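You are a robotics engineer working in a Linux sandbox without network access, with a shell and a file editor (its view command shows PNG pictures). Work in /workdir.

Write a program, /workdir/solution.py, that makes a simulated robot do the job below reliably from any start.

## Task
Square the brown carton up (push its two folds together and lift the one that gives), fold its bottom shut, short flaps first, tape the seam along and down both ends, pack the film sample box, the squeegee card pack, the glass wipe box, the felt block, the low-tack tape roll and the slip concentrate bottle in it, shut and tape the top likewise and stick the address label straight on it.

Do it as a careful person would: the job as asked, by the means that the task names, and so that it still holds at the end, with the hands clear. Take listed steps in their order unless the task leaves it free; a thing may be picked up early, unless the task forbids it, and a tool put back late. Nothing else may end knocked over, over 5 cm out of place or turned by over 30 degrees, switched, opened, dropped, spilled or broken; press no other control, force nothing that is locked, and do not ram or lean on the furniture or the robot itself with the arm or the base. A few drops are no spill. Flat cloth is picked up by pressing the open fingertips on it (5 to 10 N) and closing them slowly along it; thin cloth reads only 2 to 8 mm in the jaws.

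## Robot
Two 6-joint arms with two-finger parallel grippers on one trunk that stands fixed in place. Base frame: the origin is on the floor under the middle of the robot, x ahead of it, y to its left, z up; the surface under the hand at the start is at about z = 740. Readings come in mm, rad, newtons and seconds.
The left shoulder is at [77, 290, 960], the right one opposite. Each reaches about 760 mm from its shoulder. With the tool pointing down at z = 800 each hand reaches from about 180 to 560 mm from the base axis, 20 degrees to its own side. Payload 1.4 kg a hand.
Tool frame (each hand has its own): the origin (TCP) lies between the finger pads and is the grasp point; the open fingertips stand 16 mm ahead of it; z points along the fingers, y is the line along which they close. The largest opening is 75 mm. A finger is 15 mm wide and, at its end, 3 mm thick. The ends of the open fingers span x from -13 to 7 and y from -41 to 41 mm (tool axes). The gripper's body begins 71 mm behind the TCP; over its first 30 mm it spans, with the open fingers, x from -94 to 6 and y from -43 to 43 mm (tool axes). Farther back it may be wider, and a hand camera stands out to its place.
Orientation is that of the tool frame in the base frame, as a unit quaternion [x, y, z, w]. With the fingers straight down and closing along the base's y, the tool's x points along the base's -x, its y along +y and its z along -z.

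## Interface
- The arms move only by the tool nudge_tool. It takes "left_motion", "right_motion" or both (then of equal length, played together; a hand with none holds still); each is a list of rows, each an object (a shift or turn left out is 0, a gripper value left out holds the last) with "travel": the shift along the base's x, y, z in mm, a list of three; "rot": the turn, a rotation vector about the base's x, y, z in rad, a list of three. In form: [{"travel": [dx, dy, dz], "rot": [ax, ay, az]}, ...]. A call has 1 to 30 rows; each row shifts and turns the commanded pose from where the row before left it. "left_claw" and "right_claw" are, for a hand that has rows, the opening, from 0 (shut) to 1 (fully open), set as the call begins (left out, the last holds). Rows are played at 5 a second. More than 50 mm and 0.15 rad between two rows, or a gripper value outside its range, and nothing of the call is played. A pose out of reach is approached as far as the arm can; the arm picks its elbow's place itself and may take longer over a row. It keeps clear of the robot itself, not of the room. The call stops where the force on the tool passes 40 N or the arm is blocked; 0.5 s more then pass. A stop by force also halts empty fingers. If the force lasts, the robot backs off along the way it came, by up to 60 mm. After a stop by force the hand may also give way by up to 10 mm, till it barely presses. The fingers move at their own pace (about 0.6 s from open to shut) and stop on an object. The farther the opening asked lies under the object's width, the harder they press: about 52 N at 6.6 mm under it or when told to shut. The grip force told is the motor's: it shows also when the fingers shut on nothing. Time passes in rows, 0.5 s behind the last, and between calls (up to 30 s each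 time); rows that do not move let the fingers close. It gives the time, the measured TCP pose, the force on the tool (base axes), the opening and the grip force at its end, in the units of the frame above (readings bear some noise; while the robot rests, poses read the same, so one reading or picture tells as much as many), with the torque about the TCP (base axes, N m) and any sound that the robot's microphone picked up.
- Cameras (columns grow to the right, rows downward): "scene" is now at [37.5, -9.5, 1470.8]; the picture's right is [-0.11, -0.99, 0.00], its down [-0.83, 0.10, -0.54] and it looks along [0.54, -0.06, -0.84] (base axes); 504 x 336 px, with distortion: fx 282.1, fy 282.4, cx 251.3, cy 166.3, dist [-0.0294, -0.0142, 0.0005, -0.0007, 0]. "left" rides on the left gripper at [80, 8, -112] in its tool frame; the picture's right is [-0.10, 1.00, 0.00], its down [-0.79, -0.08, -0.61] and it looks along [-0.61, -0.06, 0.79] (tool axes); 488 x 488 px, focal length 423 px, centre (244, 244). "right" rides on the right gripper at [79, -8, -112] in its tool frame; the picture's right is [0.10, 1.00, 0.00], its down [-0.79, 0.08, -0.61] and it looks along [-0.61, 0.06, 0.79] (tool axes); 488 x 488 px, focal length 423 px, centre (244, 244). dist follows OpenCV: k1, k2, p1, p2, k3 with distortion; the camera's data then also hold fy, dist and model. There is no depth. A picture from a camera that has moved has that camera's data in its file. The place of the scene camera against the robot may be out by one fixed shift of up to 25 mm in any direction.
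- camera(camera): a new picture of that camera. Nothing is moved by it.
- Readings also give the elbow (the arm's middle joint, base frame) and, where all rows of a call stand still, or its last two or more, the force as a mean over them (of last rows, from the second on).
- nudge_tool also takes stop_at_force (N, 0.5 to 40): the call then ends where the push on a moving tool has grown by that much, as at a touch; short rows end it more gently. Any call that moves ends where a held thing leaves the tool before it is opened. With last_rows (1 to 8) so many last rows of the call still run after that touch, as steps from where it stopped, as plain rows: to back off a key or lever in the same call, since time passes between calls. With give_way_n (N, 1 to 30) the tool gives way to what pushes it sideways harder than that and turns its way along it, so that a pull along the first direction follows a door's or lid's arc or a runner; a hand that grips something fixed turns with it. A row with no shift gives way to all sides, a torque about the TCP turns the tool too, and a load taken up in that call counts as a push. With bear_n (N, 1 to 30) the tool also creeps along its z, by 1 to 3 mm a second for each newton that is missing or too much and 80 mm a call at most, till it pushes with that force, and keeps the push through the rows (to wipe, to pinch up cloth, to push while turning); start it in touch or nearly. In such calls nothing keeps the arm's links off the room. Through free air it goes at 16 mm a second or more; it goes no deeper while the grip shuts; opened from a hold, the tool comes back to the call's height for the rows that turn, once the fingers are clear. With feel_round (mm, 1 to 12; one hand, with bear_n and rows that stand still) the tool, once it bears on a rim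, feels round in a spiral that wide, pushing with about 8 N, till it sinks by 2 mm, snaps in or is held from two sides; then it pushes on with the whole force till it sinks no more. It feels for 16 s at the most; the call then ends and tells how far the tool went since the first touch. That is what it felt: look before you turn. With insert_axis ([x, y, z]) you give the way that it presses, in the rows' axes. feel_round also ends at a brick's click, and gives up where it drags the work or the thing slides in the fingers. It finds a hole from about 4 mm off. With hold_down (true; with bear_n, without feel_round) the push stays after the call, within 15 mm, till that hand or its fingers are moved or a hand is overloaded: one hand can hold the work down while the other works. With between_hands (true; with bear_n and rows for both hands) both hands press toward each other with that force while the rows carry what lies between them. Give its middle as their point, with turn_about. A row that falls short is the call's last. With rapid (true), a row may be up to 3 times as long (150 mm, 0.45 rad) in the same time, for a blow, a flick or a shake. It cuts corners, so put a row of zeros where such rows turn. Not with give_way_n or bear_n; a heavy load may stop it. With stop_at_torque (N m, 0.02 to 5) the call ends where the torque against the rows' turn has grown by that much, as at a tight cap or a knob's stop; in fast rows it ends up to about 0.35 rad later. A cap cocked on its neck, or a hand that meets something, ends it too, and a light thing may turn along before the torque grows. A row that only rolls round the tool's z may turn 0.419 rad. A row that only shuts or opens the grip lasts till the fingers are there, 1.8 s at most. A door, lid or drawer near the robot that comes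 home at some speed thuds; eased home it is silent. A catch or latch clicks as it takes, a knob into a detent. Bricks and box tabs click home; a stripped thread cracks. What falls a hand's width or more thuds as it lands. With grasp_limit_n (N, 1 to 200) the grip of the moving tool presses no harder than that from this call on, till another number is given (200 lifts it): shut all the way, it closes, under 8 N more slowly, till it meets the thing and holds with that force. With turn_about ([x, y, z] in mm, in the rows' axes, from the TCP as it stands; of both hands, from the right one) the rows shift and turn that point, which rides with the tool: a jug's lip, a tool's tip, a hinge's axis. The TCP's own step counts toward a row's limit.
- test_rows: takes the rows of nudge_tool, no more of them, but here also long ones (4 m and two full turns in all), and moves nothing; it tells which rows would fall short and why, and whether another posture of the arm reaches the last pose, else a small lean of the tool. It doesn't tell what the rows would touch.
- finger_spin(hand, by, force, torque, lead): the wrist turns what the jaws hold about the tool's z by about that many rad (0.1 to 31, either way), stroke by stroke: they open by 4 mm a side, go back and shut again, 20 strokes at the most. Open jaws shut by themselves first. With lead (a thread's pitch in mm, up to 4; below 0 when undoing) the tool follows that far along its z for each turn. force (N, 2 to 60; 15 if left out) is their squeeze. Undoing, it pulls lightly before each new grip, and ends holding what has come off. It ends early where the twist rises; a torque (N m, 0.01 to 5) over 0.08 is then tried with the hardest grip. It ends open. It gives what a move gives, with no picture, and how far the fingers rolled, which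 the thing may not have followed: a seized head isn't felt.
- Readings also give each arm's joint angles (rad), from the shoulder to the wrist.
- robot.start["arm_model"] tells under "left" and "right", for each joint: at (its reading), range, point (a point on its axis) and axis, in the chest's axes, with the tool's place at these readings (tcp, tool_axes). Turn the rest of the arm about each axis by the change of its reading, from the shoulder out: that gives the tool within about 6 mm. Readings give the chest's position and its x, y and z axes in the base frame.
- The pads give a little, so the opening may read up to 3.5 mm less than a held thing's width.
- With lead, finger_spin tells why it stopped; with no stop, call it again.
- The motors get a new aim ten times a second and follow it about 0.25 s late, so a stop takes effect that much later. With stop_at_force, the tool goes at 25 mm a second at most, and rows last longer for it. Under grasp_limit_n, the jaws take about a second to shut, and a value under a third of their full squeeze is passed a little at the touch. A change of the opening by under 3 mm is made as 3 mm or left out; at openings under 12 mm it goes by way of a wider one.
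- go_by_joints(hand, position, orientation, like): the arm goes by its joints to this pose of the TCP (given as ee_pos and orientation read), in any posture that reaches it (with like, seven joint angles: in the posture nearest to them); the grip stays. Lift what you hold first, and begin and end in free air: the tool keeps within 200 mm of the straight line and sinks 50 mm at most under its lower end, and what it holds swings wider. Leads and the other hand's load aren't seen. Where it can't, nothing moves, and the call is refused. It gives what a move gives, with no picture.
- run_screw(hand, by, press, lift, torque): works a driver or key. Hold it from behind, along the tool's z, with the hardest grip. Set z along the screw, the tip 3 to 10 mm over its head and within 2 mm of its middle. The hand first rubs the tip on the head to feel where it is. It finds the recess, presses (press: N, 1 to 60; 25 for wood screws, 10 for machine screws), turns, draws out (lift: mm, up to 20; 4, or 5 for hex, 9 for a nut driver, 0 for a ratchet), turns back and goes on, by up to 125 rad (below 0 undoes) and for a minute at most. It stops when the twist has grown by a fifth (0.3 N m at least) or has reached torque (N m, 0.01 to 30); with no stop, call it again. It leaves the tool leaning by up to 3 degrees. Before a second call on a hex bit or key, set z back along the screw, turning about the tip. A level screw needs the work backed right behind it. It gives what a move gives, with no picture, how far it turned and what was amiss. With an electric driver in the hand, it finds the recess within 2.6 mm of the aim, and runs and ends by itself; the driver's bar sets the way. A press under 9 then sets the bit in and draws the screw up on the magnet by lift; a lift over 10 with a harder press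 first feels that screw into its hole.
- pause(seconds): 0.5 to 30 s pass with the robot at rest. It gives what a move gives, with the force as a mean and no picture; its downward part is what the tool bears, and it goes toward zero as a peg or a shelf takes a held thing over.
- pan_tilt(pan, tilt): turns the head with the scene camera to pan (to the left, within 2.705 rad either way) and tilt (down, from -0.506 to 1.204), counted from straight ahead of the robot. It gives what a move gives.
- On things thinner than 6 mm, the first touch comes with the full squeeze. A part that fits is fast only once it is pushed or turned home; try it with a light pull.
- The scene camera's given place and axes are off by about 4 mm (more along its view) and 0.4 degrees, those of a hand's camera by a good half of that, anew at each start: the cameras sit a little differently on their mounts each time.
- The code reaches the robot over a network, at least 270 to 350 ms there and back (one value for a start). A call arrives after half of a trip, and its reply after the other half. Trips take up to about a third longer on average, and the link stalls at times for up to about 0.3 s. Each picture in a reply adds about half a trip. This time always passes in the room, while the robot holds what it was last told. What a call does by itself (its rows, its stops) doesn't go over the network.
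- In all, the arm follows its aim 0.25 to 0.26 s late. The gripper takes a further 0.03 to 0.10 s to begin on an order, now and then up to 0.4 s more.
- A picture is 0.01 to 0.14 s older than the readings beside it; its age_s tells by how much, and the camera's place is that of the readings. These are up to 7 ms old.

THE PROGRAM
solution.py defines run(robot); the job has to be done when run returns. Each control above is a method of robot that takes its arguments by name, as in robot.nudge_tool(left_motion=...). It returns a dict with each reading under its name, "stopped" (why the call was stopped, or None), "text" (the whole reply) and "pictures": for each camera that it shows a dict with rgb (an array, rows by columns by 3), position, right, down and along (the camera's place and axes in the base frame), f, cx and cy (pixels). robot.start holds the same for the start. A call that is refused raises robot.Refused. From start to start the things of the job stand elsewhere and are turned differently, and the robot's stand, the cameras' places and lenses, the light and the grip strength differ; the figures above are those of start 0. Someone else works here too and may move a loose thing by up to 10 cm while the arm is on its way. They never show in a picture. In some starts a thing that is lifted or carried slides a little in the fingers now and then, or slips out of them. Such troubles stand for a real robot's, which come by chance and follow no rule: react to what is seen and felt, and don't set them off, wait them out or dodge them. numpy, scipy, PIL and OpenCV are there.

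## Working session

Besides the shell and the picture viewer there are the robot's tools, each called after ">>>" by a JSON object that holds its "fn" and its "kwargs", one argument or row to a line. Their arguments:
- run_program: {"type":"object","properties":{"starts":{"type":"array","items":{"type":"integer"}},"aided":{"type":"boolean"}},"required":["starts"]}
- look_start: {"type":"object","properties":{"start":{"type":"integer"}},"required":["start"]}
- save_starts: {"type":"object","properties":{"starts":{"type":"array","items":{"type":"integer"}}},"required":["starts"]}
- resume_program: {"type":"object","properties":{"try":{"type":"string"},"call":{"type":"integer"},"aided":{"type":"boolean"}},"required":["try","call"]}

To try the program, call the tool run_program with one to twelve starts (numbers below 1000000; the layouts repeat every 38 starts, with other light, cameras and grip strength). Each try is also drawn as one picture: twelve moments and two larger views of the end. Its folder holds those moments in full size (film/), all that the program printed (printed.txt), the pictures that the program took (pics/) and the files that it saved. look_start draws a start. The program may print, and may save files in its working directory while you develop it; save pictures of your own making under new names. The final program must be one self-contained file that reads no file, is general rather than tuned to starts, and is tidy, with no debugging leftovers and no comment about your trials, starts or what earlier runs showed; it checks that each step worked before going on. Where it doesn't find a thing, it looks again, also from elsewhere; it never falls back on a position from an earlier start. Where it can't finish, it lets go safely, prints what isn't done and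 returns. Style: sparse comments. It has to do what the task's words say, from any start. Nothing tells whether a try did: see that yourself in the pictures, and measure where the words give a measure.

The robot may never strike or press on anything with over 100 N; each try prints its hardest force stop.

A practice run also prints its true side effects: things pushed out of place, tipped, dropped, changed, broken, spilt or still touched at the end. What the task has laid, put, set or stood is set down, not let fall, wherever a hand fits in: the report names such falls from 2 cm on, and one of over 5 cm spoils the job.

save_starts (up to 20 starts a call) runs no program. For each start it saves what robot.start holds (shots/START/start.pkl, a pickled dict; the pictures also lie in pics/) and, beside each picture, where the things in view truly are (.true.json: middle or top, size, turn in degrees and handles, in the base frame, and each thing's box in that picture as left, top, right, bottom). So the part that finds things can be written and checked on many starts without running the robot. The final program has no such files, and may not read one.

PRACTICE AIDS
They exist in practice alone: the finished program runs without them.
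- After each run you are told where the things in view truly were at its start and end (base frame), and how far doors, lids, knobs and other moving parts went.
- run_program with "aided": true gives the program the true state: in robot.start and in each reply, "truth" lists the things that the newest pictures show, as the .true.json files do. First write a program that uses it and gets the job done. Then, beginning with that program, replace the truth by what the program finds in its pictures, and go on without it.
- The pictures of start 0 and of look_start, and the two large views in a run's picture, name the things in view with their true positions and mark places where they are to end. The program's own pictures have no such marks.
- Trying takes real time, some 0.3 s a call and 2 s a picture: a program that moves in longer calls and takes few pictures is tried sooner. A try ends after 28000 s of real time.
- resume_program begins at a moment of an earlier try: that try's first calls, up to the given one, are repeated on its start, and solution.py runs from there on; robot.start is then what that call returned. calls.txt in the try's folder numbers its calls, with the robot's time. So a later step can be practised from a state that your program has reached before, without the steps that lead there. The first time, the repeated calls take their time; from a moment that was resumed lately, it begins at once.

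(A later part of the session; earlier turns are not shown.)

>>> {"fn": "run_program", "kwargs": {
  "starts": [77,78,80,81,82,84,85,86,87,88,89,90],
  "aided": true
}}

```text
start 77: the program ran to its end; ended at 1721 s after 853 calls; force stops 0; side effects: none; picture: runs/100_start77/film.png
truly, at the start (base frame, mm): brown carton middle [495.0, 35.0, 742.0], turned -90.0 degrees; film sample box middle [597.0, 294.0, 758.0], turned -22.0 degrees; brown carton inside top [450.0, 35.0, 818.0], turned -90.0 degrees; squeegee card pack middle [457.0, 437.0, 749.0], turned -140.0 degrees; glass wipe box middle [420.0, 238.0, 754.0], turned 15.0 degrees; felt block middle [608.0, 197.0, 752.0], turned 95.0 degrees; low-tack tape roll middle [727.0, 193.0, 749.0], turned 43.0 degrees; brown carton back bottom flap middle [406.0, -115.0, 751.0], turned to 0.0 degrees (shut 90.0, open 0.0); brown carton front bottom flap middle [406.0, 35.0, 742.0], turned to 0.0 degrees (shut 90.0, open 0.0); brown carton left bottom flap middle [410.0, 70.0, 748.0], turned to 0.0 degrees (shut 90.0, open 0.0); brown carton back wall middle [495.0, -115.0, 751.0], turned to 178.0 degrees (shut 90.0, open 0.0); brown carton left wall middle [495.0, 70.0, 748.0], turned to 2.0 degrees (shut 90.0, open 0.0); brown carton back top flap middle [584.0, -115.0, 751.0], turned to 0.0 degrees (shut 90.0, open 0.0); brown carton front top flap middle [584.0, 35.0, 742.0], turned to 0.0 degrees (shut 90.0, open 0.0); brown carton left top flap middle [580.0, 70.0, 748.0], turned to 0.0 degrees (shut 90.0, open 0.0)
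truly, at the end (base frame, mm): brown carton middle [506.0, 29.0, 792.0], turned -30.0 degrees; address label middle [453.0, -63.0, 845.0], turned -119.0 degrees; red tape gun middle [519.0, -396.0, 769.0], turned 2.0 degrees
truly, parts that move: brown carton back bottom flap turns from 90 (shut) to 0 (open) degrees: 0 at the start, -15.9 to 90.4 on the way, 90 at the end; brown carton front bottom flap turns from 90 (shut) to 0 (open) degrees: 0 at the start, 0 to 90.7 on the way, 90 at the end; brown carton left bottom flap turns from 90 (shut) to 0 (open) degrees: 0 at the start, -1.2 to 106.4 on the way, 89.7 at the end; brown carton back wall turns from 90 (shut) to 0 (open) degrees: 178 at the start, 45 to 178 on the way, 90.5 at the end; brown carton left wall turns from 90 (shut) to 0 (open) degrees: 2 at the start, 2 to 135 on the way, 89.5 at the end; brown carton back top flap turns from 90 (shut) to 0 (open) degrees: 0 at the start, 0 to 90.4 on the way, 90 at the end; brown carton front top flap turns from 90 (shut) to 0 (open) degrees: 0 at the start, -15.7 to 90.4 on the way, 90.2 at the end; brown carton left top flap turns from 90 (shut) to 0 (open) degrees: 0 at the start, -1.1 to 101.9 on the way, 89.9 at the end
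TROUBLE 1103s slip concentrate bottle could not take the slip concentrate bottle
left: []

start 78: the program ran to its end; ended at 1518 s after 710 calls; force stops 1, the hardest at 40 N; side effects: none; picture: runs/100_start78/film.png
truly, at the start (base frame, mm): brown carton middle [445.0, -15.0, 742.0], turned -90.0 degrees; film sample box middle [679.0, 264.0, 758.0], turned -15.0 degrees; brown carton inside top [400.0, -15.0, 818.0], turned -90.0 degrees; squeegee card pack middle [663.0, 71.0, 749.0], turned -108.0 degrees; glass wipe box middle [422.0, 150.0, 754.0], turned -153.0 degrees; felt block middle [472.0, 364.0, 752.0], turned 2.0 degrees; low-tack tape roll middle [325.0, 359.0, 749.0], turned -56.0 degrees; slip concentrate bottle middle [334.0, 150.0, 775.0], turned 8.0 degrees; brown carton front bottom flap middle [356.0, -15.0, 742.0], turned to 0.0 degrees (shut 90.0, open 0.0); brown carton left bottom flap middle [360.0, 20.0, 748.0], turned to 0.0 degrees (shut 90.0, open 0.0); brown carton back bottom flap middle [356.0, -165.0, 751.0], turned to 0.0 degrees (shut 90.0, open 0.0); brown carton left wall middle [445.0, 20.0, 748.0], turned to 2.0 degrees (shut 90.0, open 0.0); brown carton back wall middle [445.0, -165.0, 751.0], turned to 178.0 degrees (shut 90.0, open 0.0); brown carton left top flap middle [530.0, 20.0, 748.0], turned to 0.0 degrees (shut 90.0, open 0.0); brown carton front top flap middle [534.0, -15.0, 742.0], turned to 0.0 degrees (shut 90.0, open 0.0); brown carton back top flap middle [534.0, -165.0, 751.0], turned to 0.0 degrees (shut 90.0, open 0.0)
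truly, at the end (base frame, mm): address label middle [395.0, -100.0, 845.0], turned -129.0 degrees; red tape gun middle [471.0, -445.0, 769.0], turned 2.0 degrees; brown carton back wall middle [369.0, -137.0, 792.0], turned to 91.2 degrees (shut 90.0, open 0.0); brown carton back top flap middle [393.0, -107.0, 843.0], turned to 90.2 degrees (shut 90.0, open 0.0)
truly, parts that move: brown carton front bottom flap turns from 90 (shut) to 0 (open) degrees: 0 at the start, 0 to 90.9 on the way, 90 at the end; brown carton left bottom flap turns from 90 (shut) to 0 (open) degrees: 0 at the start, -0.7 to 103.8 on the way, 89.7 at the end; brown carton back bottom flap turns from 90 (shut) to 0 (open) degrees: 0 at the start, -18.3 to 90.4 on the way, 90 at the end; brown carton left wall turns from 90 (shut) to 0 (open) degrees: 2 at the start, 2 to 135 on the way, 88.8 at the end; brown carton back wall turns from 90 (shut) to 0 (open) degrees: 178 at the start, 45 to 178 on the way, 91.2 at the end; brown carton left top flap turns from 90 (shut) to 0 (open) degrees: 0 at the start, -0.3 to 122.4 on the way, 89.9 at the end; brown carton front top flap turns from 90 (shut) to 0 (open) degrees: 0 at the start, -14.2 to 90.3 on the way, 90.2 at the end; brown carton back top flap turns from 90 (shut) to 0 (open) degrees: 0 at the start, 0 to 90.3 on the way, 90.2 at the end
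left: []

start 80: the program ran to its end; ended at 1743 s after 871 calls; force stops 0; side effects: none; picture: runs/100_start80/film.png
truly, at the start (base frame, mm): brown carton middle [488.0, -100.0, 742.0], turned -112.0 degrees; film sample box middle [682.0, 218.0, 758.0], turned 11.0 degrees; brown carton inside top [446.0, -83.0, 818.0], turned -112.0 degrees; squeegee card pack middle [639.0, 43.0, 749.0], turned -116.0 degrees; glass wipe box middle [459.0, 336.0, 754.0], turned 40.0 degrees; felt block middle [412.0, 164.0, 752.0], turned 161.0 degrees; low-tack tape roll middle [530.0, 143.0, 749.0], turned 161.0 degrees; slip concentrate bottle middle [583.0, 304.0, 775.0], turned 172.0 degrees; brown carton back bottom flap middle [349.0, -206.0, 751.0], turned to 0.0 degrees (shut 90.0, open 0.0); brown carton front bottom flap middle [405.0, -67.0, 742.0], turned to 0.0 degrees (shut 90.0, open 0.0); brown carton left bottom flap middle [422.0, -35.0, 748.0], turned to 0.0 degrees (shut 90.0, open 0.0); brown carton back wall middle [431.0, -239.0, 751.0], turned to 178.0 degrees (shut 90.0, open 0.0); brown carton left wall middle [501.0, -67.0, 748.0], turned to 2.0 degrees (shut 90.0, open 0.0); brown carton back top flap middle [514.0, -272.0, 751.0], turned to 0.0 degrees (shut 90.0, open 0.0); brown carton front top flap middle [570.0, -133.0, 742.0], turned to 0.0 degrees (shut 90.0, open 0.0); brown carton left top flap middle [579.0, -99.0, 748.0], turned to 0.0 degrees (shut 90.0, open 0.0)
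truly, at the end (base frame, mm): address label middle [409.0, -105.0, 845.0], turned -133.0 degrees; red tape gun middle [468.0, -497.0, 769.0], turned 1.0 degrees; brown carton back wall middle [378.0, -143.0, 792.0], turned to 91.4 degrees (shut 90.0, open 0.0); brown carton back top flap middle [404.0, -115.0, 843.0], turned to 90.0 degrees (shut 90.0, open 0.0)
truly, parts that move: brown carton back bottom flap turns from 90 (shut) to 0 (open) degrees: 0 at the start, -13.5 to 90.4 on the way, 90 at the end; brown carton front bottom flap turns from 90 (shut) to 0 (open) degrees: 0 at the start, -0.4 to 90.7 on the way, 90 at the end; brown carton left bottom flap turns from 90 (shut) to 0 (open) degrees: 0 at the start, -0.7 to 99.8 on the way, 89.7 at the end; brown carton back wall turns from 90 (shut) to 0 (open) degrees: 178 at the start, 45 to 178 on the way, 91.4 at the end; brown carton left wall turns from 90 (shut) to 0 (open) degrees: 2 at the start, 2 to 135 on the way, 88.6 at the end; brown carton back top flap turns from 90 (shut) to 0 (open) degrees: 0 at the start, 0 to 90.4 on the way, 90 at the end; brown carton front top flap turns from 90 (shut) to 0 (open) degrees: 0 at the start, -14.5 to 90.2 on the way, 90.1 at the end; brown carton left top flap turns from 90 (shut) to 0 (open) degrees: 0 at the start, -1.1 to 107.3 on the way, 89.8 at the end
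TROUBLE 822s squeegee card pack a thing slipped out of the left hand
TROUBLE 1406s fold and tape the top the tape has not taken
left: []

start 81: the program ran to its end; ended at 1605 s after 786 calls; force stops 0; side effects: none; picture: runs/100_start81/film.png
truly, at the start (base frame, mm): film sample box middle [461.0, 288.0, 758.0], turned -123.0 degrees; brown carton inside top [300.0, -65.0, 818.0], turned -90.0 degrees; squeegee card pack middle [600.0, 233.0, 749.0], turned 119.0 degrees; glass wipe box middle [242.0, 185.0, 754.0], turned -163.0 degrees; felt block middle [354.0, 253.0, 752.0], turned 131.0 degrees; low-tack tape roll middle [409.0, 97.0, 749.0], turned 161.0 degrees; slip concentrate bottle middle [243.0, 292.0, 775.0], turned -102.0 degrees; address label middle [530.0, -385.0, 815.0], turned -90.0 degrees; brown carton back wall middle [345.0, -215.0, 751.0], turned to 178.0 degrees (shut 90.0, open 0.0); brown carton back bottom flap middle [256.0, -215.0, 751.0], turned to 0.0 degrees (shut 90.0, open 0.0); brown carton front bottom flap middle [256.0, -65.0, 742.0], turned to 0.0 degrees (shut 90.0, open 0.0); brown carton left wall middle [345.0, -30.0, 748.0], turned to 2.0 degrees (shut 90.0, open 0.0); brown carton left bottom flap middle [260.0, -30.0, 748.0], turned to 0.0 degrees (shut 90.0, open 0.0); brown carton back top flap middle [434.0, -215.0, 751.0], turned to 0.0 degrees (shut 90.0, open 0.0); brown carton front top flap middle [434.0, -65.0, 742.0], turned to 0.0 degrees (shut 90.0, open 0.0); brown carton left top flap middle [430.0, -30.0, 748.0], turned to 0.0 degrees (shut 90.0, open 0.0)
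truly, at the end (base frame, mm): address label middle [399.0, -112.0, 845.0], turned -130.0 degrees; red tape gun middle [370.0, -499.0, 769.0], turned 2.0 degrees; brown carton back wall middle [361.0, -143.0, 792.0], turned to 91.0 degrees (shut 90.0, open 0.0); label feeder middle [556.0, -385.0, 777.0], turned -90.0 degrees; brown carton back top flap middle [386.0, -114.0, 843.0], turned to 90.2 degrees (shut 90.0, open 0.0)
truly, parts that move: brown carton back wall turns from 90 (shut) to 0 (open) degrees: 178 at the start, 45 to 178 on the way, 91 at the end; brown carton back bottom flap turns from 90 (shut) to 0 (open) degrees: 0 at the start, -16.6 to 90.3 on the way, 90 at the end; brown carton front bottom flap turns from 90 (shut) to 0 (open) degrees: 0 at the start, -0.2 to 91.1 on the way, 90 at the end; brown carton left wall turns from 90 (shut) to 0 (open) degrees: 2 at the start, 2 to 135 on the way, 89 at the end; brown carton left bottom flap turns from 90 (shut) to 0 (open) degrees: 0 at the start, -1.1 to 106.2 on the way, 89.7 at the end; brown carton back top flap turns from 90 (shut) to 0 (open) degrees: 0 at the start, -0.2 to 90.4 on the way, 90.2 at the end; brown carton front top flap turns from 90 (shut) to 0 (open) degrees: 0 at the start, -8 to 90.3 on the way, 90.2 at the end; brown carton left top flap turns from 90 (shut) to 0 (open) degrees: 0 at the start, 0 to 109.4 on the way, 89.9 at the end
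left: []

start 82: the program ran to its end; ended at 1505 s after 696 calls; force stops 0; side effects: none; picture: runs/100_start82/film.png
truly, at the start (base frame, mm): brown carton middle [381.0, -24.0, 742.0], turned -109.0 degrees; film sample box middle [420.0, 435.0, 758.0], turned 107.0 degrees; brown carton inside top [339.0, -9.0, 818.0], turned -109.0 degrees; squeegee card pack middle [454.0, 217.0, 749.0], turned -155.0 degrees; glass wipe box middle [263.0, 162.0, 754.0], turned -83.0 degrees; felt block middle [235.0, 289.0, 752.0], turned -136.0 degrees; low-tack tape roll middle [604.0, 267.0, 749.0], turned -85.0 degrees; slip concentrate bottle middle [501.0, 311.0, 775.0], turned -6.0 degrees; brown carton back bottom flap middle [248.0, -136.0, 751.0], turned to 0.0 degrees (shut 90.0, open 0.0); brown carton front bottom flap middle [297.0, 5.0, 742.0], turned to 0.0 degrees (shut 90.0, open 0.0); brown carton left bottom flap middle [312.0, 37.0, 748.0], turned to 0.0 degrees (shut 90.0, open 0.0); brown carton back wall middle [332.0, -165.0, 751.0], turned to 178.0 degrees (shut 90.0, open 0.0); brown carton left wall middle [392.0, 9.0, 748.0], turned to 2.0 degrees (shut 90.0, open 0.0); brown carton back top flap middle [415.0, -195.0, 751.0], turned to 0.0 degrees (shut 90.0, open 0.0); brown carton front top flap middle [465.0, -53.0, 742.0], turned to 0.0 degrees (shut 90.0, open 0.0); brown carton left top flap middle [473.0, -19.0, 748.0], turned to 0.0 degrees (shut 90.0, open 0.0)
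truly, at the end (base frame, mm): address label middle [404.0, -120.0, 845.0], turned -129.0 degrees; red tape gun middle [344.0, -379.0, 769.0], turned -1.0 degrees; brown carton back wall middle [376.0, -152.0, 792.0], turned to 90.7 degrees (shut 90.0, open 0.0); brown carton back top flap middle [400.0, -123.0, 843.0], turned to 90.0 degrees (shut 90.0, open 0.0); label feeder middle [571.0, -378.0, 777.0], turned -93.0 degrees
truly, parts that move: brown carton back bottom flap turns from 90 (shut) to 0 (open) degrees: 0 at the start, -16.6 to 90.4 on the way, 90 at the end; brown carton front bottom flap turns from 90 (shut) to 0 (open) degrees: 0 at the start, -0.5 to 90.8 on the way, 90 at the end; brown carton left bottom flap turns from 90 (shut) to 0 (open) degrees: 0 at the start, -0.3 to 99.1 on the way, 89.7 at the end; brown carton back wall turns from 90 (shut) to 0 (open) degrees: 178 at the start, 45 to 178 on the way, 90.7 at the end; brown carton left wall turns from 90 (shut) to 0 (open) degrees: 2 at the start, 2 to 135 on the way, 89.3 at the end; brown carton back top flap turns from 90 (shut) to 0 (open) degrees: 0 at the start, -0.1 to 90.4 on the way, 90 at the end; brown carton front top flap turns from 90 (shut) to 0 (open) degrees: 0 at the start, -17 to 90.4 on the way, 90.2 at the end; brown carton left top flap turns from 90 (shut) to 0 (open) degrees: 0 at the start, -0.4 to 94.5 on the way, 89.9 at the end
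left: []

start 84: the program ran to its end; ended at 1545 s after 748 calls; force stops 0; side effects: none; picture: runs/100_start84/film.png
truly, at the start (base frame, mm): brown carton middle [370.0, -112.0, 742.0], turned -72.0 degrees; film sample box middle [557.0, 32.0, 758.0], turned 88.0 degrees; brown carton inside top [328.0, -126.0, 818.0], turned -72.0 degrees; squeegee card pack middle [367.0, 118.0, 749.0], turned -147.0 degrees; glass wipe box middle [407.0, 377.0, 754.0], turned -82.0 degrees; felt block middle [247.0, 121.0, 752.0], turned 76.0 degrees; low-tack tape roll middle [508.0, 342.0, 749.0], turned 143.0 degrees; slip concentrate bottle middle [451.0, 223.0, 775.0], turned 7.0 degrees; address label middle [637.0, -379.0, 815.0], turned -86.0 degrees; brown carton left bottom flap middle [278.0, -106.0, 748.0], turned to 0.0 degrees (shut 90.0, open 0.0); brown carton front bottom flap middle [286.0, -140.0, 742.0], turned to 0.0 degrees (shut 90.0, open 0.0); brown carton left wall middle [359.0, -79.0, 748.0], turned to 2.0 degrees (shut 90.0, open 0.0); brown carton back bottom flap middle [333.0, -283.0, 751.0], turned to 0.0 degrees (shut 90.0, open 0.0); brown carton back wall middle [417.0, -255.0, 751.0], turned to 178.0 degrees (shut 90.0, open 0.0); brown carton left top flap middle [439.0, -52.0, 748.0], turned to 0.0 degrees (shut 90.0, open 0.0); brown carton front top flap middle [454.0, -84.0, 742.0], turned to 0.0 degrees (shut 90.0, open 0.0)
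truly, at the end (base frame, mm): address label middle [402.0, -105.0, 845.0], turned -131.0 degrees; red tape gun middle [394.0, -493.0, 769.0], turned -15.0 degrees; brown carton back wall middle [368.0, -142.0, 792.0], turned to 90.4 degrees (shut 90.0, open 0.0); brown carton back top flap middle [393.0, -113.0, 843.0], turned to 90.2 degrees (shut 90.0, open 0.0)
truly, parts that move: brown carton left bottom flap turns from 90 (shut) to 0 (open) degrees: 0 at the start, -0.8 to 99.9 on the way, 89.7 at the end; brown carton front bottom flap turns from 90 (shut) to 0 (open) degrees: 0 at the start, -0.3 to 90.8 on the way, 90 at the end; brown carton left wall turns from 90 (shut) to 0 (open) degrees: 2 at the start, 2 to 135 on the way, 89.6 at the end; brown carton back bottom flap turns from 90 (shut) to 0 (open) degrees: 0 at the start, -17.3 to 90.3 on the way, 90 at the end; brown carton back wall turns from 90 (shut) to 0 (open) degrees: 178 at the start, 45 to 178 on the way, 90.4 at the end; brown carton left top flap turns from 90 (shut) to 0 (open) degrees: 0 at the start, -1.4 to 97.1 on the way, 89.9 at the end; brown carton front top flap turns from 90 (shut) to 0 (open) degrees: 0 at the start, -15.6 to 90.3 on the way, 90.2 at the end; brown carton back top flap turns from 90 (shut) to 0 (open) degrees: 0 at the start, -0.1 to 90.4 on the way, 90.2 at the end
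left: []

start 85: the program ran to its end; ended at 1483 s after 727 calls; force stops 0; side effects: none; picture: runs/100_start85/film.png
truly, at the start (base frame, mm): brown carton middle [389.0, 17.0, 742.0], turned -87.0 degrees; film sample box middle [627.0, 327.0, 758.0], turned -156.0 degrees; brown carton inside top [345.0, 15.0, 818.0], turned -87.0 degrees; squeegee card pack middle [662.0, 149.0, 749.0], turned -43.0 degrees; glass wipe box middle [522.0, 210.0, 754.0], turned 159.0 degrees; felt block middle [424.0, 220.0, 752.0], turned -53.0 degrees; low-tack tape roll middle [331.0, 378.0, 749.0], turned 177.0 degrees; slip concentrate bottle middle [397.0, 301.0, 775.0], turned -20.0 degrees; brown carton front bottom flap middle [300.0, 13.0, 742.0], turned to 0.0 degrees (shut 90.0, open 0.0); brown carton back bottom flap middle [308.0, -137.0, 751.0], turned to 0.0 degrees (shut 90.0, open 0.0); brown carton left bottom flap middle [303.0, 48.0, 748.0], turned to 0.0 degrees (shut 90.0, open 0.0); brown carton back wall middle [396.0, -133.0, 751.0], turned to 178.0 degrees (shut 90.0, open 0.0); brown carton left wall middle [387.0, 52.0, 748.0], turned to 2.0 degrees (shut 90.0, open 0.0); brown carton front top flap middle [478.0, 21.0, 742.0], turned to 0.0 degrees (shut 90.0, open 0.0); brown carton left top flap middle [472.0, 56.0, 748.0], turned to 0.0 degrees (shut 90.0, open 0.0); brown carton back top flap middle [485.0, -128.0, 751.0], turned to 0.0 degrees (shut 90.0, open 0.0)
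truly, at the end (base frame, mm): address label middle [411.0, -108.0, 845.0], turned -132.0 degrees; red tape gun middle [473.0, -311.0, 769.0], turned 1.0 degrees; brown carton back wall middle [377.0, -143.0, 792.0], turned to 90.5 degrees (shut 90.0, open 0.0); brown carton back top flap middle [403.0, -115.0, 843.0], turned to 90.2 degrees (shut 90.0, open 0.0)
truly, parts that move: brown carton front bottom flap turns from 90 (shut) to 0 (open) degrees: 0 at the start, 0 to 91 on the way, 90 at the end; brown carton back bottom flap turns from 90 (shut) to 0 (open) degrees: 0 at the start, -17.1 to 90.3 on the way, 90 at the end; brown carton left bottom flap turns from 90 (shut) to 0 (open) degrees: 0 at the start, -3 to 107.8 on the way, 89.7 at the end; brown carton back wall turns from 90 (shut) to 0 (open) degrees: 178 at the start, 45 to 178 on the way, 90.5 at the end; brown carton left wall turns from 90 (shut) to 0 (open) degrees: 2 at the start, 2 to 135 on the way, 89.5 at the end; brown carton front top flap turns from 90 (shut) to 0 (open) degrees: 0 at the start, -16.7 to 90.3 on the way, 90.2 at the end; brown carton left top flap turns from 90 (shut) to 0 (open) degrees: 0 at the start, -0.5 to 100.7 on the way, 89.9 at the end; brown carton back top flap turns from 90 (shut) to 0 (open) degrees: 0 at the start, -0.1 to 90.4 on the way, 90.2 at the end
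left: []

start 86: the program ran to its end; ended at 1677 s after 814 calls; force stops 1, the hardest at 40 N; side effects: none; picture: runs/100_start86/film.png
truly, at the start (base frame, mm): brown carton middle [433.0, 1.0, 742.0], turned -74.0 degrees; film sample box middle [600.0, 257.0, 758.0], turned -63.0 degrees; brown carton inside top [390.0, -11.0, 818.0], turned -74.0 degrees; squeegee card pack middle [448.0, 430.0, 749.0], turned -24.0 degrees; glass wipe box middle [390.0, 210.0, 754.0], turned -166.0 degrees; felt block middle [297.0, 166.0, 752.0], turned 86.0 degrees; low-tack tape roll middle [490.0, 285.0, 749.0], turned 111.0 degrees; slip concentrate bottle middle [629.0, 112.0, 775.0], turned 172.0 degrees; brown carton left bottom flap middle [342.0, 12.0, 748.0], turned to 0.0 degrees (shut 90.0, open 0.0); brown carton front bottom flap middle [348.0, -23.0, 742.0], turned to 0.0 degrees (shut 90.0, open 0.0); brown carton back bottom flap middle [388.0, -167.0, 751.0], turned to 0.0 degrees (shut 90.0, open 0.0); brown carton left wall middle [424.0, 35.0, 748.0], turned to 2.0 degrees (shut 90.0, open 0.0); brown carton back wall middle [474.0, -143.0, 751.0], turned to 178.0 degrees (shut 90.0, open 0.0); brown carton left top flap middle [506.0, 58.0, 748.0], turned to 0.0 degrees (shut 90.0, open 0.0); brown carton front top flap middle [519.0, 26.0, 742.0], turned to 0.0 degrees (shut 90.0, open 0.0); brown carton back top flap middle [559.0, -119.0, 751.0], turned to 0.0 degrees (shut 90.0, open 0.0)
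truly, at the end (base frame, mm): brown carton middle [462.0, 0.0, 792.0], turned -29.0 degrees; address label middle [410.0, -100.0, 845.0], turned -120.0 degrees; red tape gun middle [448.0, -482.0, 769.0], turned -1.0 degrees; brown carton back wall middle [389.0, -135.0, 792.0], turned to 90.5 degrees (shut 90.0, open 0.0); brown carton back top flap middle [407.0, -102.0, 843.0], turned to 90.0 degrees (shut 90.0, open 0.0)
truly, parts that move: brown carton left bottom flap turns from 90 (shut) to 0 (open) degrees: 0 at the start, -1.4 to 97.8 on the way, 89.7 at the end; brown carton front bottom flap turns from 90 (shut) to 0 (open) degrees: 0 at the start, -0.2 to 90.7 on the way, 90 at the end; brown carton back bottom flap turns from 90 (shut) to 0 (open) degrees: 0 at the start, -16.1 to 90.4 on the way, 90 at the end; brown carton left wall turns from 90 (shut) to 0 (open) degrees: 2 at the start, 2 to 135 on the way, 89.5 at the end; brown carton back wall turns from 90 (shut) to 0 (open) degrees: 178 at the start, 45 to 178 on the way, 90.5 at the end; brown carton left top flap turns from 90 (shut) to 0 (open) degrees: 0 at the start, -1.4 to 121.5 on the way, 89.9 at the end; brown carton front top flap turns from 90 (shut) to 0 (open) degrees: 0 at the start, -14.3 to 90.3 on the way, 90.2 at the end; brown carton back top flap turns from 90 (shut) to 0 (open) degrees: 0 at the start, 0 to 90.4 on the way, 90 at the end
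TROUBLE 266s square the carton up the walls do not give
TROUBLE 600s fold and tape the bottom the tape has not taken
left: []

start 87: the program ran to its end; ended at 1772 s after 864 calls; force stops 1, the hardest at 40 N; side effects: none; picture: runs/100_start87/film.png
truly, at the start (base frame, mm): brown carton middle [411.0, -43.0, 742.0], turned -84.0 degrees; film sample box middle [509.0, 253.0, 758.0], turned -175.0 degrees; brown carton inside top [366.0, -48.0, 818.0], turned -84.0 degrees; squeegee card pack middle [288.0, 200.0, 749.0], turned 98.0 degrees; glass wipe box middle [468.0, 378.0, 754.0], turned -30.0 degrees; felt block middle [410.0, 144.0, 752.0], turned -54.0 degrees; low-tack tape roll middle [366.0, 309.0, 749.0], turned 70.0 degrees; slip concentrate bottle middle [607.0, -12.0, 775.0], turned 176.0 degrees; brown carton left bottom flap middle [322.0, -17.0, 748.0], turned to 0.0 degrees (shut 90.0, open 0.0); brown carton front bottom flap middle [322.0, -53.0, 742.0], turned to 0.0 degrees (shut 90.0, open 0.0); brown carton back bottom flap middle [339.0, -202.0, 751.0], turned to 0.0 degrees (shut 90.0, open 0.0); brown carton left wall middle [407.0, -8.0, 748.0], turned to 2.0 degrees (shut 90.0, open 0.0); brown carton back wall middle [428.0, -192.0, 751.0], turned to 178.0 degrees (shut 90.0, open 0.0); brown carton left top flap middle [491.0, 2.0, 748.0], turned to 0.0 degrees (shut 90.0, open 0.0); brown carton front top flap middle [499.0, -33.0, 742.0], turned to 0.0 degrees (shut 90.0, open 0.0); brown carton back top flap middle [516.0, -181.0, 751.0], turned to 0.0 degrees (shut 90.0, open 0.0)
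truly, at the end (base frame, mm): brown carton middle [485.0, -24.0, 792.0], turned -43.0 degrees; address label middle [416.0, -104.0, 845.0], turned -134.0 degrees; red tape gun middle [412.0, -488.0, 769.0], turned 7.0 degrees; brown carton back wall middle [382.0, -138.0, 792.0], turned to 91.2 degrees (shut 90.0, open 0.0); brown carton back top flap middle [408.0, -110.0, 843.0], turned to 90.1 degrees (shut 90.0, open 0.0)
truly, parts that move: brown carton left bottom flap turns from 90 (shut) to 0 (open) degrees: 0 at the start, -1.4 to 108 on the way, 89.7 at the end; brown carton front bottom flap turns from 90 (shut) to 0 (open) degrees: 0 at the start, -0.4 to 91 on the way, 90 at the end; brown carton back bottom flap turns from 90 (shut) to 0 (open) degrees: 0 at the start, -16.8 to 90.4 on the way, 90 at the end; brown carton left wall turns from 90 (shut) to 0 (open) degrees: 2 at the start, 2 to 135 on the way, 88.8 at the end; brown carton back wall turns from 90 (shut) to 0 (open) degrees: 178 at the start, 45 to 178 on the way, 91.2 at the end; brown carton left top flap turns from 90 (shut) to 0 (open) degrees: 0 at the start, -0.1 to 97 on the way, 89.9 at the end; brown carton front top flap turns from 90 (shut) to 0 (open) degrees: 0 at the start, -16.2 to 90.3 on the way, 90.2 at the end; brown carton back top flap turns from 90 (shut) to 0 (open) degrees: 0 at the start, -0.2 to 90.4 on the way, 90.1 at the end
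TROUBLE 1357s fold and tape the top the tape has not taken
solution.py:2247: RuntimeWarning: invalid value encountered in scalar divide
  print('   held label v%d' % self.shots, x[:4] * (1, 1, 57, 57), (patch * own * view.open).sum() / (patch * view.open).sum(), [round(f.cost) for f in fits]) #DEV
left: []

start 88: the program ran to its end; ended at 1512 s after 694 calls; force stops 0; side effects: none; picture: runs/100_start88/film.png
truly, at the start (base frame, mm): brown carton middle [328.0, -28.0, 742.0], turned -77.0 degrees; film sample box middle [384.0, 212.0, 758.0], turned 1.0 degrees; brown carton inside top [285.0, -38.0, 818.0], turned -77.0 degrees; squeegee card pack middle [412.0, 319.0, 749.0], turned -133.0 degrees; glass wipe box middle [565.0, 246.0, 754.0], turned -33.0 degrees; felt block middle [503.0, 91.0, 752.0], turned 63.0 degrees; low-tack tape roll middle [306.0, 337.0, 749.0], turned 20.0 degrees; slip concentrate bottle middle [415.0, 436.0, 775.0], turned -40.0 degrees; address label middle [564.0, -320.0, 815.0], turned -88.0 degrees; brown carton left bottom flap middle [238.0, -12.0, 748.0], turned to 0.0 degrees (shut 90.0, open 0.0); brown carton front bottom flap middle [242.0, -47.0, 742.0], turned to 0.0 degrees (shut 90.0, open 0.0); brown carton left wall middle [320.0, 7.0, 748.0], turned to 2.0 degrees (shut 90.0, open 0.0); brown carton back bottom flap middle [275.0, -194.0, 751.0], turned to 0.0 degrees (shut 90.0, open 0.0); brown carton back wall middle [361.0, -174.0, 751.0], turned to 178.0 degrees (shut 90.0, open 0.0); brown carton left top flap middle [403.0, 25.0, 748.0], turned to 0.0 degrees (shut 90.0, open 0.0); brown carton front top flap middle [415.0, -8.0, 742.0], turned to 0.0 degrees (shut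 90.0, open 0.0)
truly, at the end (base frame, mm): address label middle [394.0, -95.0, 845.0], turned -132.0 degrees; red tape gun middle [427.0, -489.0, 769.0], turned -4.0 degrees; brown carton back wall middle [361.0, -123.0, 792.0], turned to 90.5 degrees (shut 90.0, open 0.0)
truly, parts that move: brown carton left bottom flap turns from 90 (shut) to 0 (open) degrees: 0 at the start, -0.3 to 96.7 on the way, 89.7 at the end; brown carton front bottom flap turns from 90 (shut) to 0 (open) degrees: 0 at the start, 0 to 90.7 on the way, 90 at the end; brown carton left wall turns from 90 (shut) to 0 (open) degrees: 2 at the start, 2 to 135 on the way, 89.5 at the end; brown carton back bottom flap turns from 90 (shut) to 0 (open) degrees: 0 at the start, -18.8 to 90.4 on the way, 90 at the end; brown carton back wall turns from 90 (shut) to 0 (open) degrees: 178 at the start, 45 to 178 on the way, 90.5 at the end; brown carton left top flap turns from 90 (shut) to 0 (open) degrees: 0 at the start, -1.1 to 97.6 on the way, 89.9 at the end; brown carton front top flap turns from 90 (shut) to 0 (open) degrees: 0 at the start, -14.8 to 90.3 on the way, 90.2 at the end; brown carton back top flap turns from 90 (shut) to 0 (open) degrees: 0 at the start, 0 to 90.4 on the way, 90.2 at the end
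left: []

start 89: the program ran to its end; ended at 1561 s after 752 calls; force stops 0; side effects: none; picture: runs/100_start89/film.png
truly, at the start (base frame, mm): brown carton middle [395.0, -4.0, 742.0], turned -56.0 degrees; film sample box middle [476.0, 229.0, 758.0], turned 13.0 degrees; brown carton inside top [358.0, -29.0, 818.0], turned -56.0 degrees; squeegee card pack middle [590.0, 26.0, 749.0], turned -2.0 degrees; glass wipe box middle [387.0, 476.0, 754.0], turned 11.0 degrees; felt block middle [286.0, 188.0, 752.0], turned -119.0 degrees; low-tack tape roll middle [388.0, 324.0, 749.0], turned 74.0 degrees; slip concentrate bottle middle [557.0, 121.0, 775.0], turned 156.0 degrees; brown carton left bottom flap middle [305.0, -22.0, 748.0], turned to 0.0 degrees (shut 90.0, open 0.0); brown carton front bottom flap middle [321.0, -53.0, 742.0], turned to 0.0 degrees (shut 90.0, open 0.0); brown carton left wall middle [375.0, 25.0, 748.0], turned to 2.0 degrees (shut 90.0, open 0.0); brown carton back bottom flap middle [404.0, -178.0, 751.0], turned to 0.0 degrees (shut 90.0, open 0.0); brown carton left top flap middle [446.0, 72.0, 748.0], turned to 0.0 degrees (shut 90.0, open 0.0); brown carton back wall middle [478.0, -129.0, 751.0], turned to 178.0 degrees (shut 90.0, open 0.0); brown carton front top flap middle [469.0, 45.0, 742.0], turned to 0.0 degrees (shut 90.0, open 0.0); brown carton back top flap middle [552.0, -79.0, 751.0], turned to 0.0 degrees (shut 90.0, open 0.0)
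truly, at the end (base frame, mm): brown carton middle [445.0, 26.0, 792.0], turned -30.0 degrees; address label middle [391.0, -68.0, 845.0], turned -121.0 degrees; red tape gun middle [412.0, -422.0, 769.0], turned -4.0 degrees
truly, parts that move: brown carton left bottom flap turns from 90 (shut) to 0 (open) degrees: 0 at the start, -0.8 to 104.6 on the way, 89.7 at the end; brown carton front bottom flap turns from 90 (shut) to 0 (open) degrees: 0 at the start, -0.2 to 91 on the way, 90 at the end; brown carton left wall turns from 90 (shut) to 0 (open) degrees: 2 at the start, 2 to 135 on the way, 89.1 at the end; brown carton back bottom flap turns from 90 (shut) to 0 (open) degrees: 0 at the start, -17.6 to 90.3 on the way, 90 at the end; brown carton left top flap turns from 90 (shut) to 0 (open) degrees: 0 at the start, -1.3 to 98 on the way, 89.9 at the end; brown carton back wall turns from 90 (shut) to 0 (open) degrees: 178 at the start, 45 to 178 on the way, 90.9 at the end; brown carton front top flap turns from 90 (shut) to 0 (open) degrees: 0 at the start, -15.2 to 90.3 on the way, 90.2 at the end; brown carton back top flap turns from 90 (shut) to 0 (open) degrees: 0 at the start, 0 to 90.3 on the way, 90.1 at the end
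left: []

start 90: the program ran to its end; ended at 1499 s after 692 calls; force stops 0; side effects: none; picture: runs/100_start90/film.png
truly, at the start (base frame, mm): brown carton middle [389.0, -88.0, 742.0], turned -114.0 degrees; film sample box middle [457.0, 218.0, 758.0], turned -28.0 degrees; brown carton inside top [348.0, -70.0, 818.0], turned -114.0 degrees; squeegee card pack middle [382.0, 100.0, 749.0], turned 79.0 degrees; glass wipe box middle [278.0, 104.0, 754.0], turned -86.0 degrees; felt block middle [234.0, 199.0, 752.0], turned -89.0 degrees; low-tack tape roll middle [316.0, 255.0, 749.0], turned 70.0 degrees; slip concentrate bottle middle [536.0, 46.0, 775.0], turned -33.0 degrees; address label middle [589.0, -400.0, 815.0], turned -104.0 degrees; brown carton front bottom flap middle [307.0, -52.0, 742.0], turned to 0.0 degrees (shut 90.0, open 0.0); brown carton left bottom flap middle [325.0, -22.0, 748.0], turned to 0.0 degrees (shut 90.0, open 0.0); brown carton back bottom flap middle [247.0, -190.0, 751.0], turned to 0.0 degrees (shut 90.0, open 0.0); brown carton left wall middle [403.0, -56.0, 748.0], turned to 2.0 degrees (shut 90.0, open 0.0); brown carton back wall middle [329.0, -225.0, 751.0], turned to 178.0 degrees (shut 90.0, open 0.0); brown carton front top flap middle [470.0, -123.0, 742.0], turned to 0.0 degrees (shut 90.0, open 0.0); brown carton left top flap middle [481.0, -90.0, 748.0], turned to 0.0 degrees (shut 90.0, open 0.0)
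truly, at the end (base frame, mm): address label middle [412.0, -121.0, 845.0], turned -129.0 degrees; red tape gun middle [358.0, -507.0, 769.0], turned 15.0 degrees; brown carton back wall middle [375.0, -150.0, 792.0], turned to 91.8 degrees (shut 90.0, open 0.0); brown carton back top flap middle [399.0, -120.0, 843.0], turned to 90.0 degrees (shut 90.0, open 0.0)
truly, parts that move: brown carton front bottom flap turns from 90 (shut) to 0 (open) degrees: 0 at the start, -0.7 to 90.6 on the way, 90 at the end; brown carton left bottom flap turns from 90 (shut) to 0 (open) degrees: 0 at the start, 0 to 97.6 on the way, 89.7 at the end; brown carton back bottom flap turns from 90 (shut) to 0 (open) degrees: 0 at the start, -15.3 to 90.4 on the way, 90 at the end; brown carton left wall turns from 90 (shut) to 0 (open) degrees: 2 at the start, 2 to 135 on the way, 88.2 at the end; brown carton back wall turns from 90 (shut) to 0 (open) degrees: 178 at the start, 45 to 178 on the way, 91.8 at the end; brown carton front top flap turns from 90 (shut) to 0 (open) degrees: 0 at the start, -14.8 to 90.3 on the way, 90.2 at the end; brown carton left top flap turns from 90 (shut) to 0 (open) degrees: 0 at the start, -0.3 to 100 on the way, 89.9 at the end; brown carton back top flap turns from 90 (shut) to 0 (open) degrees: 0 at the start, 0 to 90.3 on the way, 90 at the end
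left: []
```

```bash
cd /workdir; for r in 78 86 87; do echo "== $r"; grep -n -B4 -A3 -E ">> .*force" runs/100_start$r/log.txt | cut -c1-210; done; echo; grep -h "held label\|label at\|cannot be viewed" runs/100_start*/log.txt | cut -c1-150
```

```text
== 78
352-survey v116 1389s 0.96 0.99 85 at 419,-78,794 y-38 sh89 | err [-1  0  2] r[0 0 0] sh0
353-   choose label the carton [18.0]
354-   choose take the label [25.0, 30]
355-   confirm v118 0.96 0.99 [ 632. -337.  816.]
356:   >> [1406.3] stopped in row 2 (right hand): the force on the tool passed its limit at 40 N (the readings are from after the stop); the commanded pose is now the measured one
357-   choose lay the label [19.3]
358-   choose look from close by [28.5, 2246, 0.7]
359-   held label v119 [-4.6  1.4  1.2 12.5] 0.9859813 [6, 7, 6]
== 86
42-survey v36 251s 0.95 1.00 100 at 438,-41,785 y-90 sh33 | err [1 0 0] r[-1  0  0] sh-0
43-   >> [260.3] stopped in row 3 (right hand): the held thing left the tool; the commanded pose is now the measured one
44-   fork 261s box 440,-19,811 yaw-86 z0.97,0.05,0.24 sh33  | l e1,2,0 F0,9,4 r e-9,5,0 F-1,-8,3 
45-   fork 264s box 439,-7,824 yaw-86 z0.97,0.06,0.22 sh48 Rb2 | l e2,2,1 F0,7,4 r e-12,-1,-2 F-3,-8,4 
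46:   >> [265.6] stopped in row 2 (left hand): the force on the tool passed its limit at 40 N (the readings are from after the stop); the commanded pose is now the measured one
47-   fork 266s box 437,-12,818 yaw-88 z0.99,0.03,0.13 sh51  | l e0,0,0 F0,0,0 r e0,0,0 F0,0,0 stopped in row 2 (left hand): the force on the tool passed its limit at 40 N (the readings are from after the stop)
48-square the carton up: the walls do not give
49-CK trouble 266s call +123 cpu 61
== 87
111-   INHAND [514.5] red tape [-76.  17.  -8.] -> [-78.  14.  30.] w21.8
112-   INHAND [515.7] red tape [-78.  14.  30.] -> [-79.  15.  20.] w21.8
113-   INHAND [516.7] red tape [-79.  15.  20.] -> [-80.  14.  14.] w21.8
114-   INHAND [518.2] red tape [-80.  14.  14.] -> [-80.  16.   8.] w21.8
115:   >> [520.7] stopped in row 2 (right hand): the force on the tool passed its limit at 40 N (the readings are from after the stop); the commanded pose is now the measured one
116-   confirm v51 0.83 0.92 [ 391. -506.  769.]
117-   gun gripped w21.8 539s box 432,-97,866 yaw-43 sh88  | l e2,3,3 F0,0,2 r e0,1,-1 F1,0,-2 
118-   grip v52 [ 0.7 -1.5  1.4  0. ]

   held label v133 [ 0.2  1.   0.1 12.6] 0.9510006 [3, 3, 3]
   label at [ 2.5 30.1  0. ] 0.22494588163507379
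   held label v119 [-4.6  1.4  1.2 12.5] 0.9859813 [6, 7, 6]
   held label v121 [ 0.3 -0.2  0.  14.1] 0.9912398 [4, 4, 4]
   label at [ 3.  32.7  0. ] 0.15493915264581476
   held label v138 [-1.3  2.1  1.3 13. ] 0.98920864 [5, 5, 4]
   label at [ 2.6 27.9  0. ] 0.34943718508366894
   held label v127 [-0.1  0.6 -0.  10.5] 0.9859441 [3, 3, 3]
   label at [-9.7 29.5  0. ] 0.5311765087367301
   held label v121 [-1.4 -0.1  0.8 13.2] 0.9916444 [4, 5, 4]
   label at [-0.7 35.5  0. ] 0.1719395780304176
   held label v128 [-0.5  2.7  1.   8.2] 0.9866966 [3, 3, 3]
   label at [-1.4 27.   0. ] 0.6666780636561336
   held label v118 [ 0.1  0.2 -0.1 12.5] 0.98669547 [3, 3, 3]
   label at [-0.8 29.4  0. ] 0.1329095699385479
   held label v138 [-1.1  0.6  0.7 11.2] 0.95772725 [10, 14, 10]
   label at [-1.1 36.3  0. ] 0.9690862707466789
   held label v131 [11.3 33.  60.8 15.3] nan [16, 18, 18]
   held label v135 [ 0.2  0.1 -1.3  9. ] 0.0 [611, 786, 675]
   held label v142 [ 1.   3.4  1.3 10.6] 0.9801339 [9, 10, 9]
   label at [-1.8 28.8  0. ] 0.6795325175105867
   held label v119 [ 7.   2.1  0.8 11.1] 0.9838769 [9, 9, 14]
   held label v121 [-1.7  3.5  0.7  9.8] 0.9882011 [4, 4, 4]
   label at [-5.7 34.5  0. ] 0.8850905139206364
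   held label v122 [ 4.1 -0.2  0.2 11.5] 0.9677865 [11, 11, 10]
   label at [ 1.  32.7  0. ] 0.9955360198509069
   held label v116 [-2.3 -1.9 -0.  12.3] 0.9855876 [4, 6, 5]
   label at [-11.5  32.6   0. ] 0.5931274155202964
```

```bash
cd /workdir; for r in 80 86 87; do echo "== $r"; grep -n -B16 -A3 "the tape has not taken" runs/100_start$r/log.txt | cut -c1-190; done; grep -h "tape shown" runs/100_start*/log.txt | tr '\n' ';'
```

```text
== 80
367-   >> [1359.2] heard: rip
368-  roll (-85, 12) [-87.  -1.  10.] F [-1. -1.  6.] box 411,-95,792 yaw-37
369-   >> [1361.8] heard: rip
370-  roll (-45, 12) [-44.  -3.  11.] F [-1. -3.  6.] box 411,-95,792 yaw-37
371-   >> [1365.2] heard: rip, rip
372-  roll (8, 12) [ 6. -2. 12.] F [-1. -2.  7.] box 411,-95,792 yaw-37
373-   >> [1377.7] heard: rip, rip
374-  roll (60, 12) [67. -0. 12.] F [-1. -3.  5.] box 411,-95,792 yaw-37
375-   >> [1383.8] heard: rip, rip
376-  roll (102, 12) [102.   0.  11.] F [0. 1. 8.] box 411,-95,792 yaw-37
377-   choose hold the carton [25.0, 0, 105, 55, 180]
378-CK side 1393s call +686 cpu 124
379-  roll (103, 12) [103.   1.   9.] F [1. 2. 3.] box 411,-95,792 yaw-37
380-  roll (127.5, -16) [129.  -3. -14.] F [3. 3. 2.] box 411,-95,792 yaw-37
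381-  roll (125.5, -15) [125.   2. -16.] F [6. 3. 2.] box 411,-95,792 yaw-37
382-  roll (125.5, -36) [125.   2. -36.] F [6. 2. 2.] box 411,-95,792 yaw-37
383:fold and tape the top: the tape has not taken
384-CK trouble 1406s call +692 cpu 124
385-   INHAND [1417.8] red tape [ 57. -17.  -5.] -> [ 57. -13.  -2.] w21.8
386-   >> [1417.8] the left forearm leant on something, up to 7 N / heard: snap
== 86
128-   confirm v55 0.88 0.93 [ 407. -535.  769.]
129-   gun gripped w21.8 560s box 438,-95,866 yaw-42 sh88  | l e-1,0,4 F0,0,3 r e-1,-1,-2 F0,-1,-1 
130-   grip v56 [-3.9  0.1  3.9  0. ]
131-CK gun bottom 563s call +253 cpu 85
132-   INHAND [567.4] red tape [ 57. -16.  -7.] -> [ 55. -16.  -1.] w21.8
133-survey v57 572s 0.91 0.99 73 at 424,-97,866 y-43 sh89 | err [0 0 0] r[0 0 0] sh0 Fb50/51 Bb48/49 Lb90/87 Rb94/95
134-   grip v58 [ 4.1 -1.5 -0.1  8.6]
135-   INHAND [574.2] red tape [ 55. -16.  -1.] -> [ 54. -19.  -2.] w21.8
136-   seam held 582s box 437,-92,866 yaw-43 sh89 Bb90 Fb90 Lb90 Rb95 Bt2 | l e-9,5,1 F-3,2,19 r e2,0,-6 F0,0,1 
137-survey v59 582s 0.90 0.99 61 at 423,-96,866 y-42 sh88 | err [-1 -1  0] r[0 0 0] sh-0 Fb90/90 Bb90/90 Lb90/90 Rb90/95
138-CK held 582s call +264 cpu 87
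139-  roll (-125.5, -51.0) [-125.   -1.  -54.] F [-1. -0.  2.] box 437,-92,866 yaw-43
140-  roll (-125.5, -51.0) [-126.   -2.  -53.] F [-6. -1.  1.] box 437,-92,866 yaw-43
141-  roll (-125.5, -30) [-125.   -1.  -29.] F [-5. -2. -0.] box 437,-92,866 yaw-43
142-  roll (-125.5, -9) [-126.   -1.   -9.] F [-5. -1.  1.] box 437,-92,866 yaw-43
143-  roll (-125.5, -9) [-124.   -1.  -14.] F [-0. -1.  0.] box 437,-92,866 yaw-43
144:fold and tape the bottom: the tape has not taken
145-CK trouble 600s call +276 cpu 87
146-   INHAND [609.5] red tape [ 54. -19.  -2.] -> [ 56. -15.  -2.] w21.8
147-   INHAND [614.0] red tape [ 56. -15.  -2.] -> [ 59. -17.  -4.] w21.8
== 87
336-  roll (-125.5, -30) [-126.   -0.  -31.] F [-6.  0. -1.] box 430,-81,792 yaw-42
337-   >> [1320.7] heard: rip
338-  roll (-125.5, -9) [-125.   -0.   -9.] F [-5.  0. -0.] box 430,-81,792 yaw-42
339-  roll (-125.5, -9) [-125.    2.  -10.] F [-0.  1. -0.] box 430,-81,792 yaw-42
340-  roll (-103, 15) [-101.    2.   15.] F [-0.  1.  0.] box 430,-81,792 yaw-42
341-   >> [1328.5] heard: rip
342-  roll (-102, 12) [-103.    1.   12.] F [-0.  1.  6.] box 430,-81,792 yaw-42
343-   >> [1332.0] heard: rip
344-  roll (-85, 12) [-83.   0.  12.] F [-1.  1.  6.] box 430,-81,792 yaw-43
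345-   >> [1334.8] heard: rip
346-  roll (-45, 12) [-41.   1.  13.] F [-1.  1.  8.] box 430,-81,792 yaw-43
347-   >> [1339.2] heard: rip
348-  roll (8, 12) [ 5.  2. 15.] F [-2.  5. 13.] box 430,-81,792 yaw-42
349-  roll (60, 12) [62.  2. 15.] F [-0.  3. 10.] box 430,-81,792 yaw-42
350-   >> [1355.9] heard: snap
351-  roll (102, 12) [101.   2.  13.] F [-0.  1.  6.] box 430,-81,792 yaw-42
352:fold and tape the top: the tape has not taken
353-CK trouble 1357s call +649 cpu 124
354-   INHAND [1368.0] red tape [ 53. -18.  -7.] -> [ 51. -16.  -5.] w21.8
355-   INHAND [1375.5] red tape [ 51. -16.  -5.] -> [ 54. -17.  -6.] w21.8
   tape shown v56 True 1.0 63;   tape shown v125 True 1.0 79;   tape shown v55 True 1.0 65;   tape shown v113 True 1.0 79;   tape shown v59 True 1.0 63;   tape shown v124 True 1.0 7;   tape shown v132 True 1.0 79;   tape shown v60 True 1.0 63;   tape shown v121 True 1.0 79;   tape shown v58 True 1.0 65;   tape shown v115 True 1.0 79;   tape shown v60 True 1.0 63;   tape shown v122 True 1.0 79;   tape shown v55 True 1.0 65;   tape shown v112 True 1.0 79;   tape shown v62 True 0.0 7;   tape shown v69 True 1.0 65;   tape shown v130 True 1.0 79;   tape shown v56 True 1.0 69;   tape shown v119 True 0.4146341463414634 7;   tape shown v125 True 1.0 79;   tape shown v57 True 1.0 65;   tape shown v113 True 1.0 79;   tape shown v59 True 1.0 69;   tape shown v114 True 1.0 79;   tape shown v57 True 1.0 65;   tape shown v112 True 1.0 79;
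```

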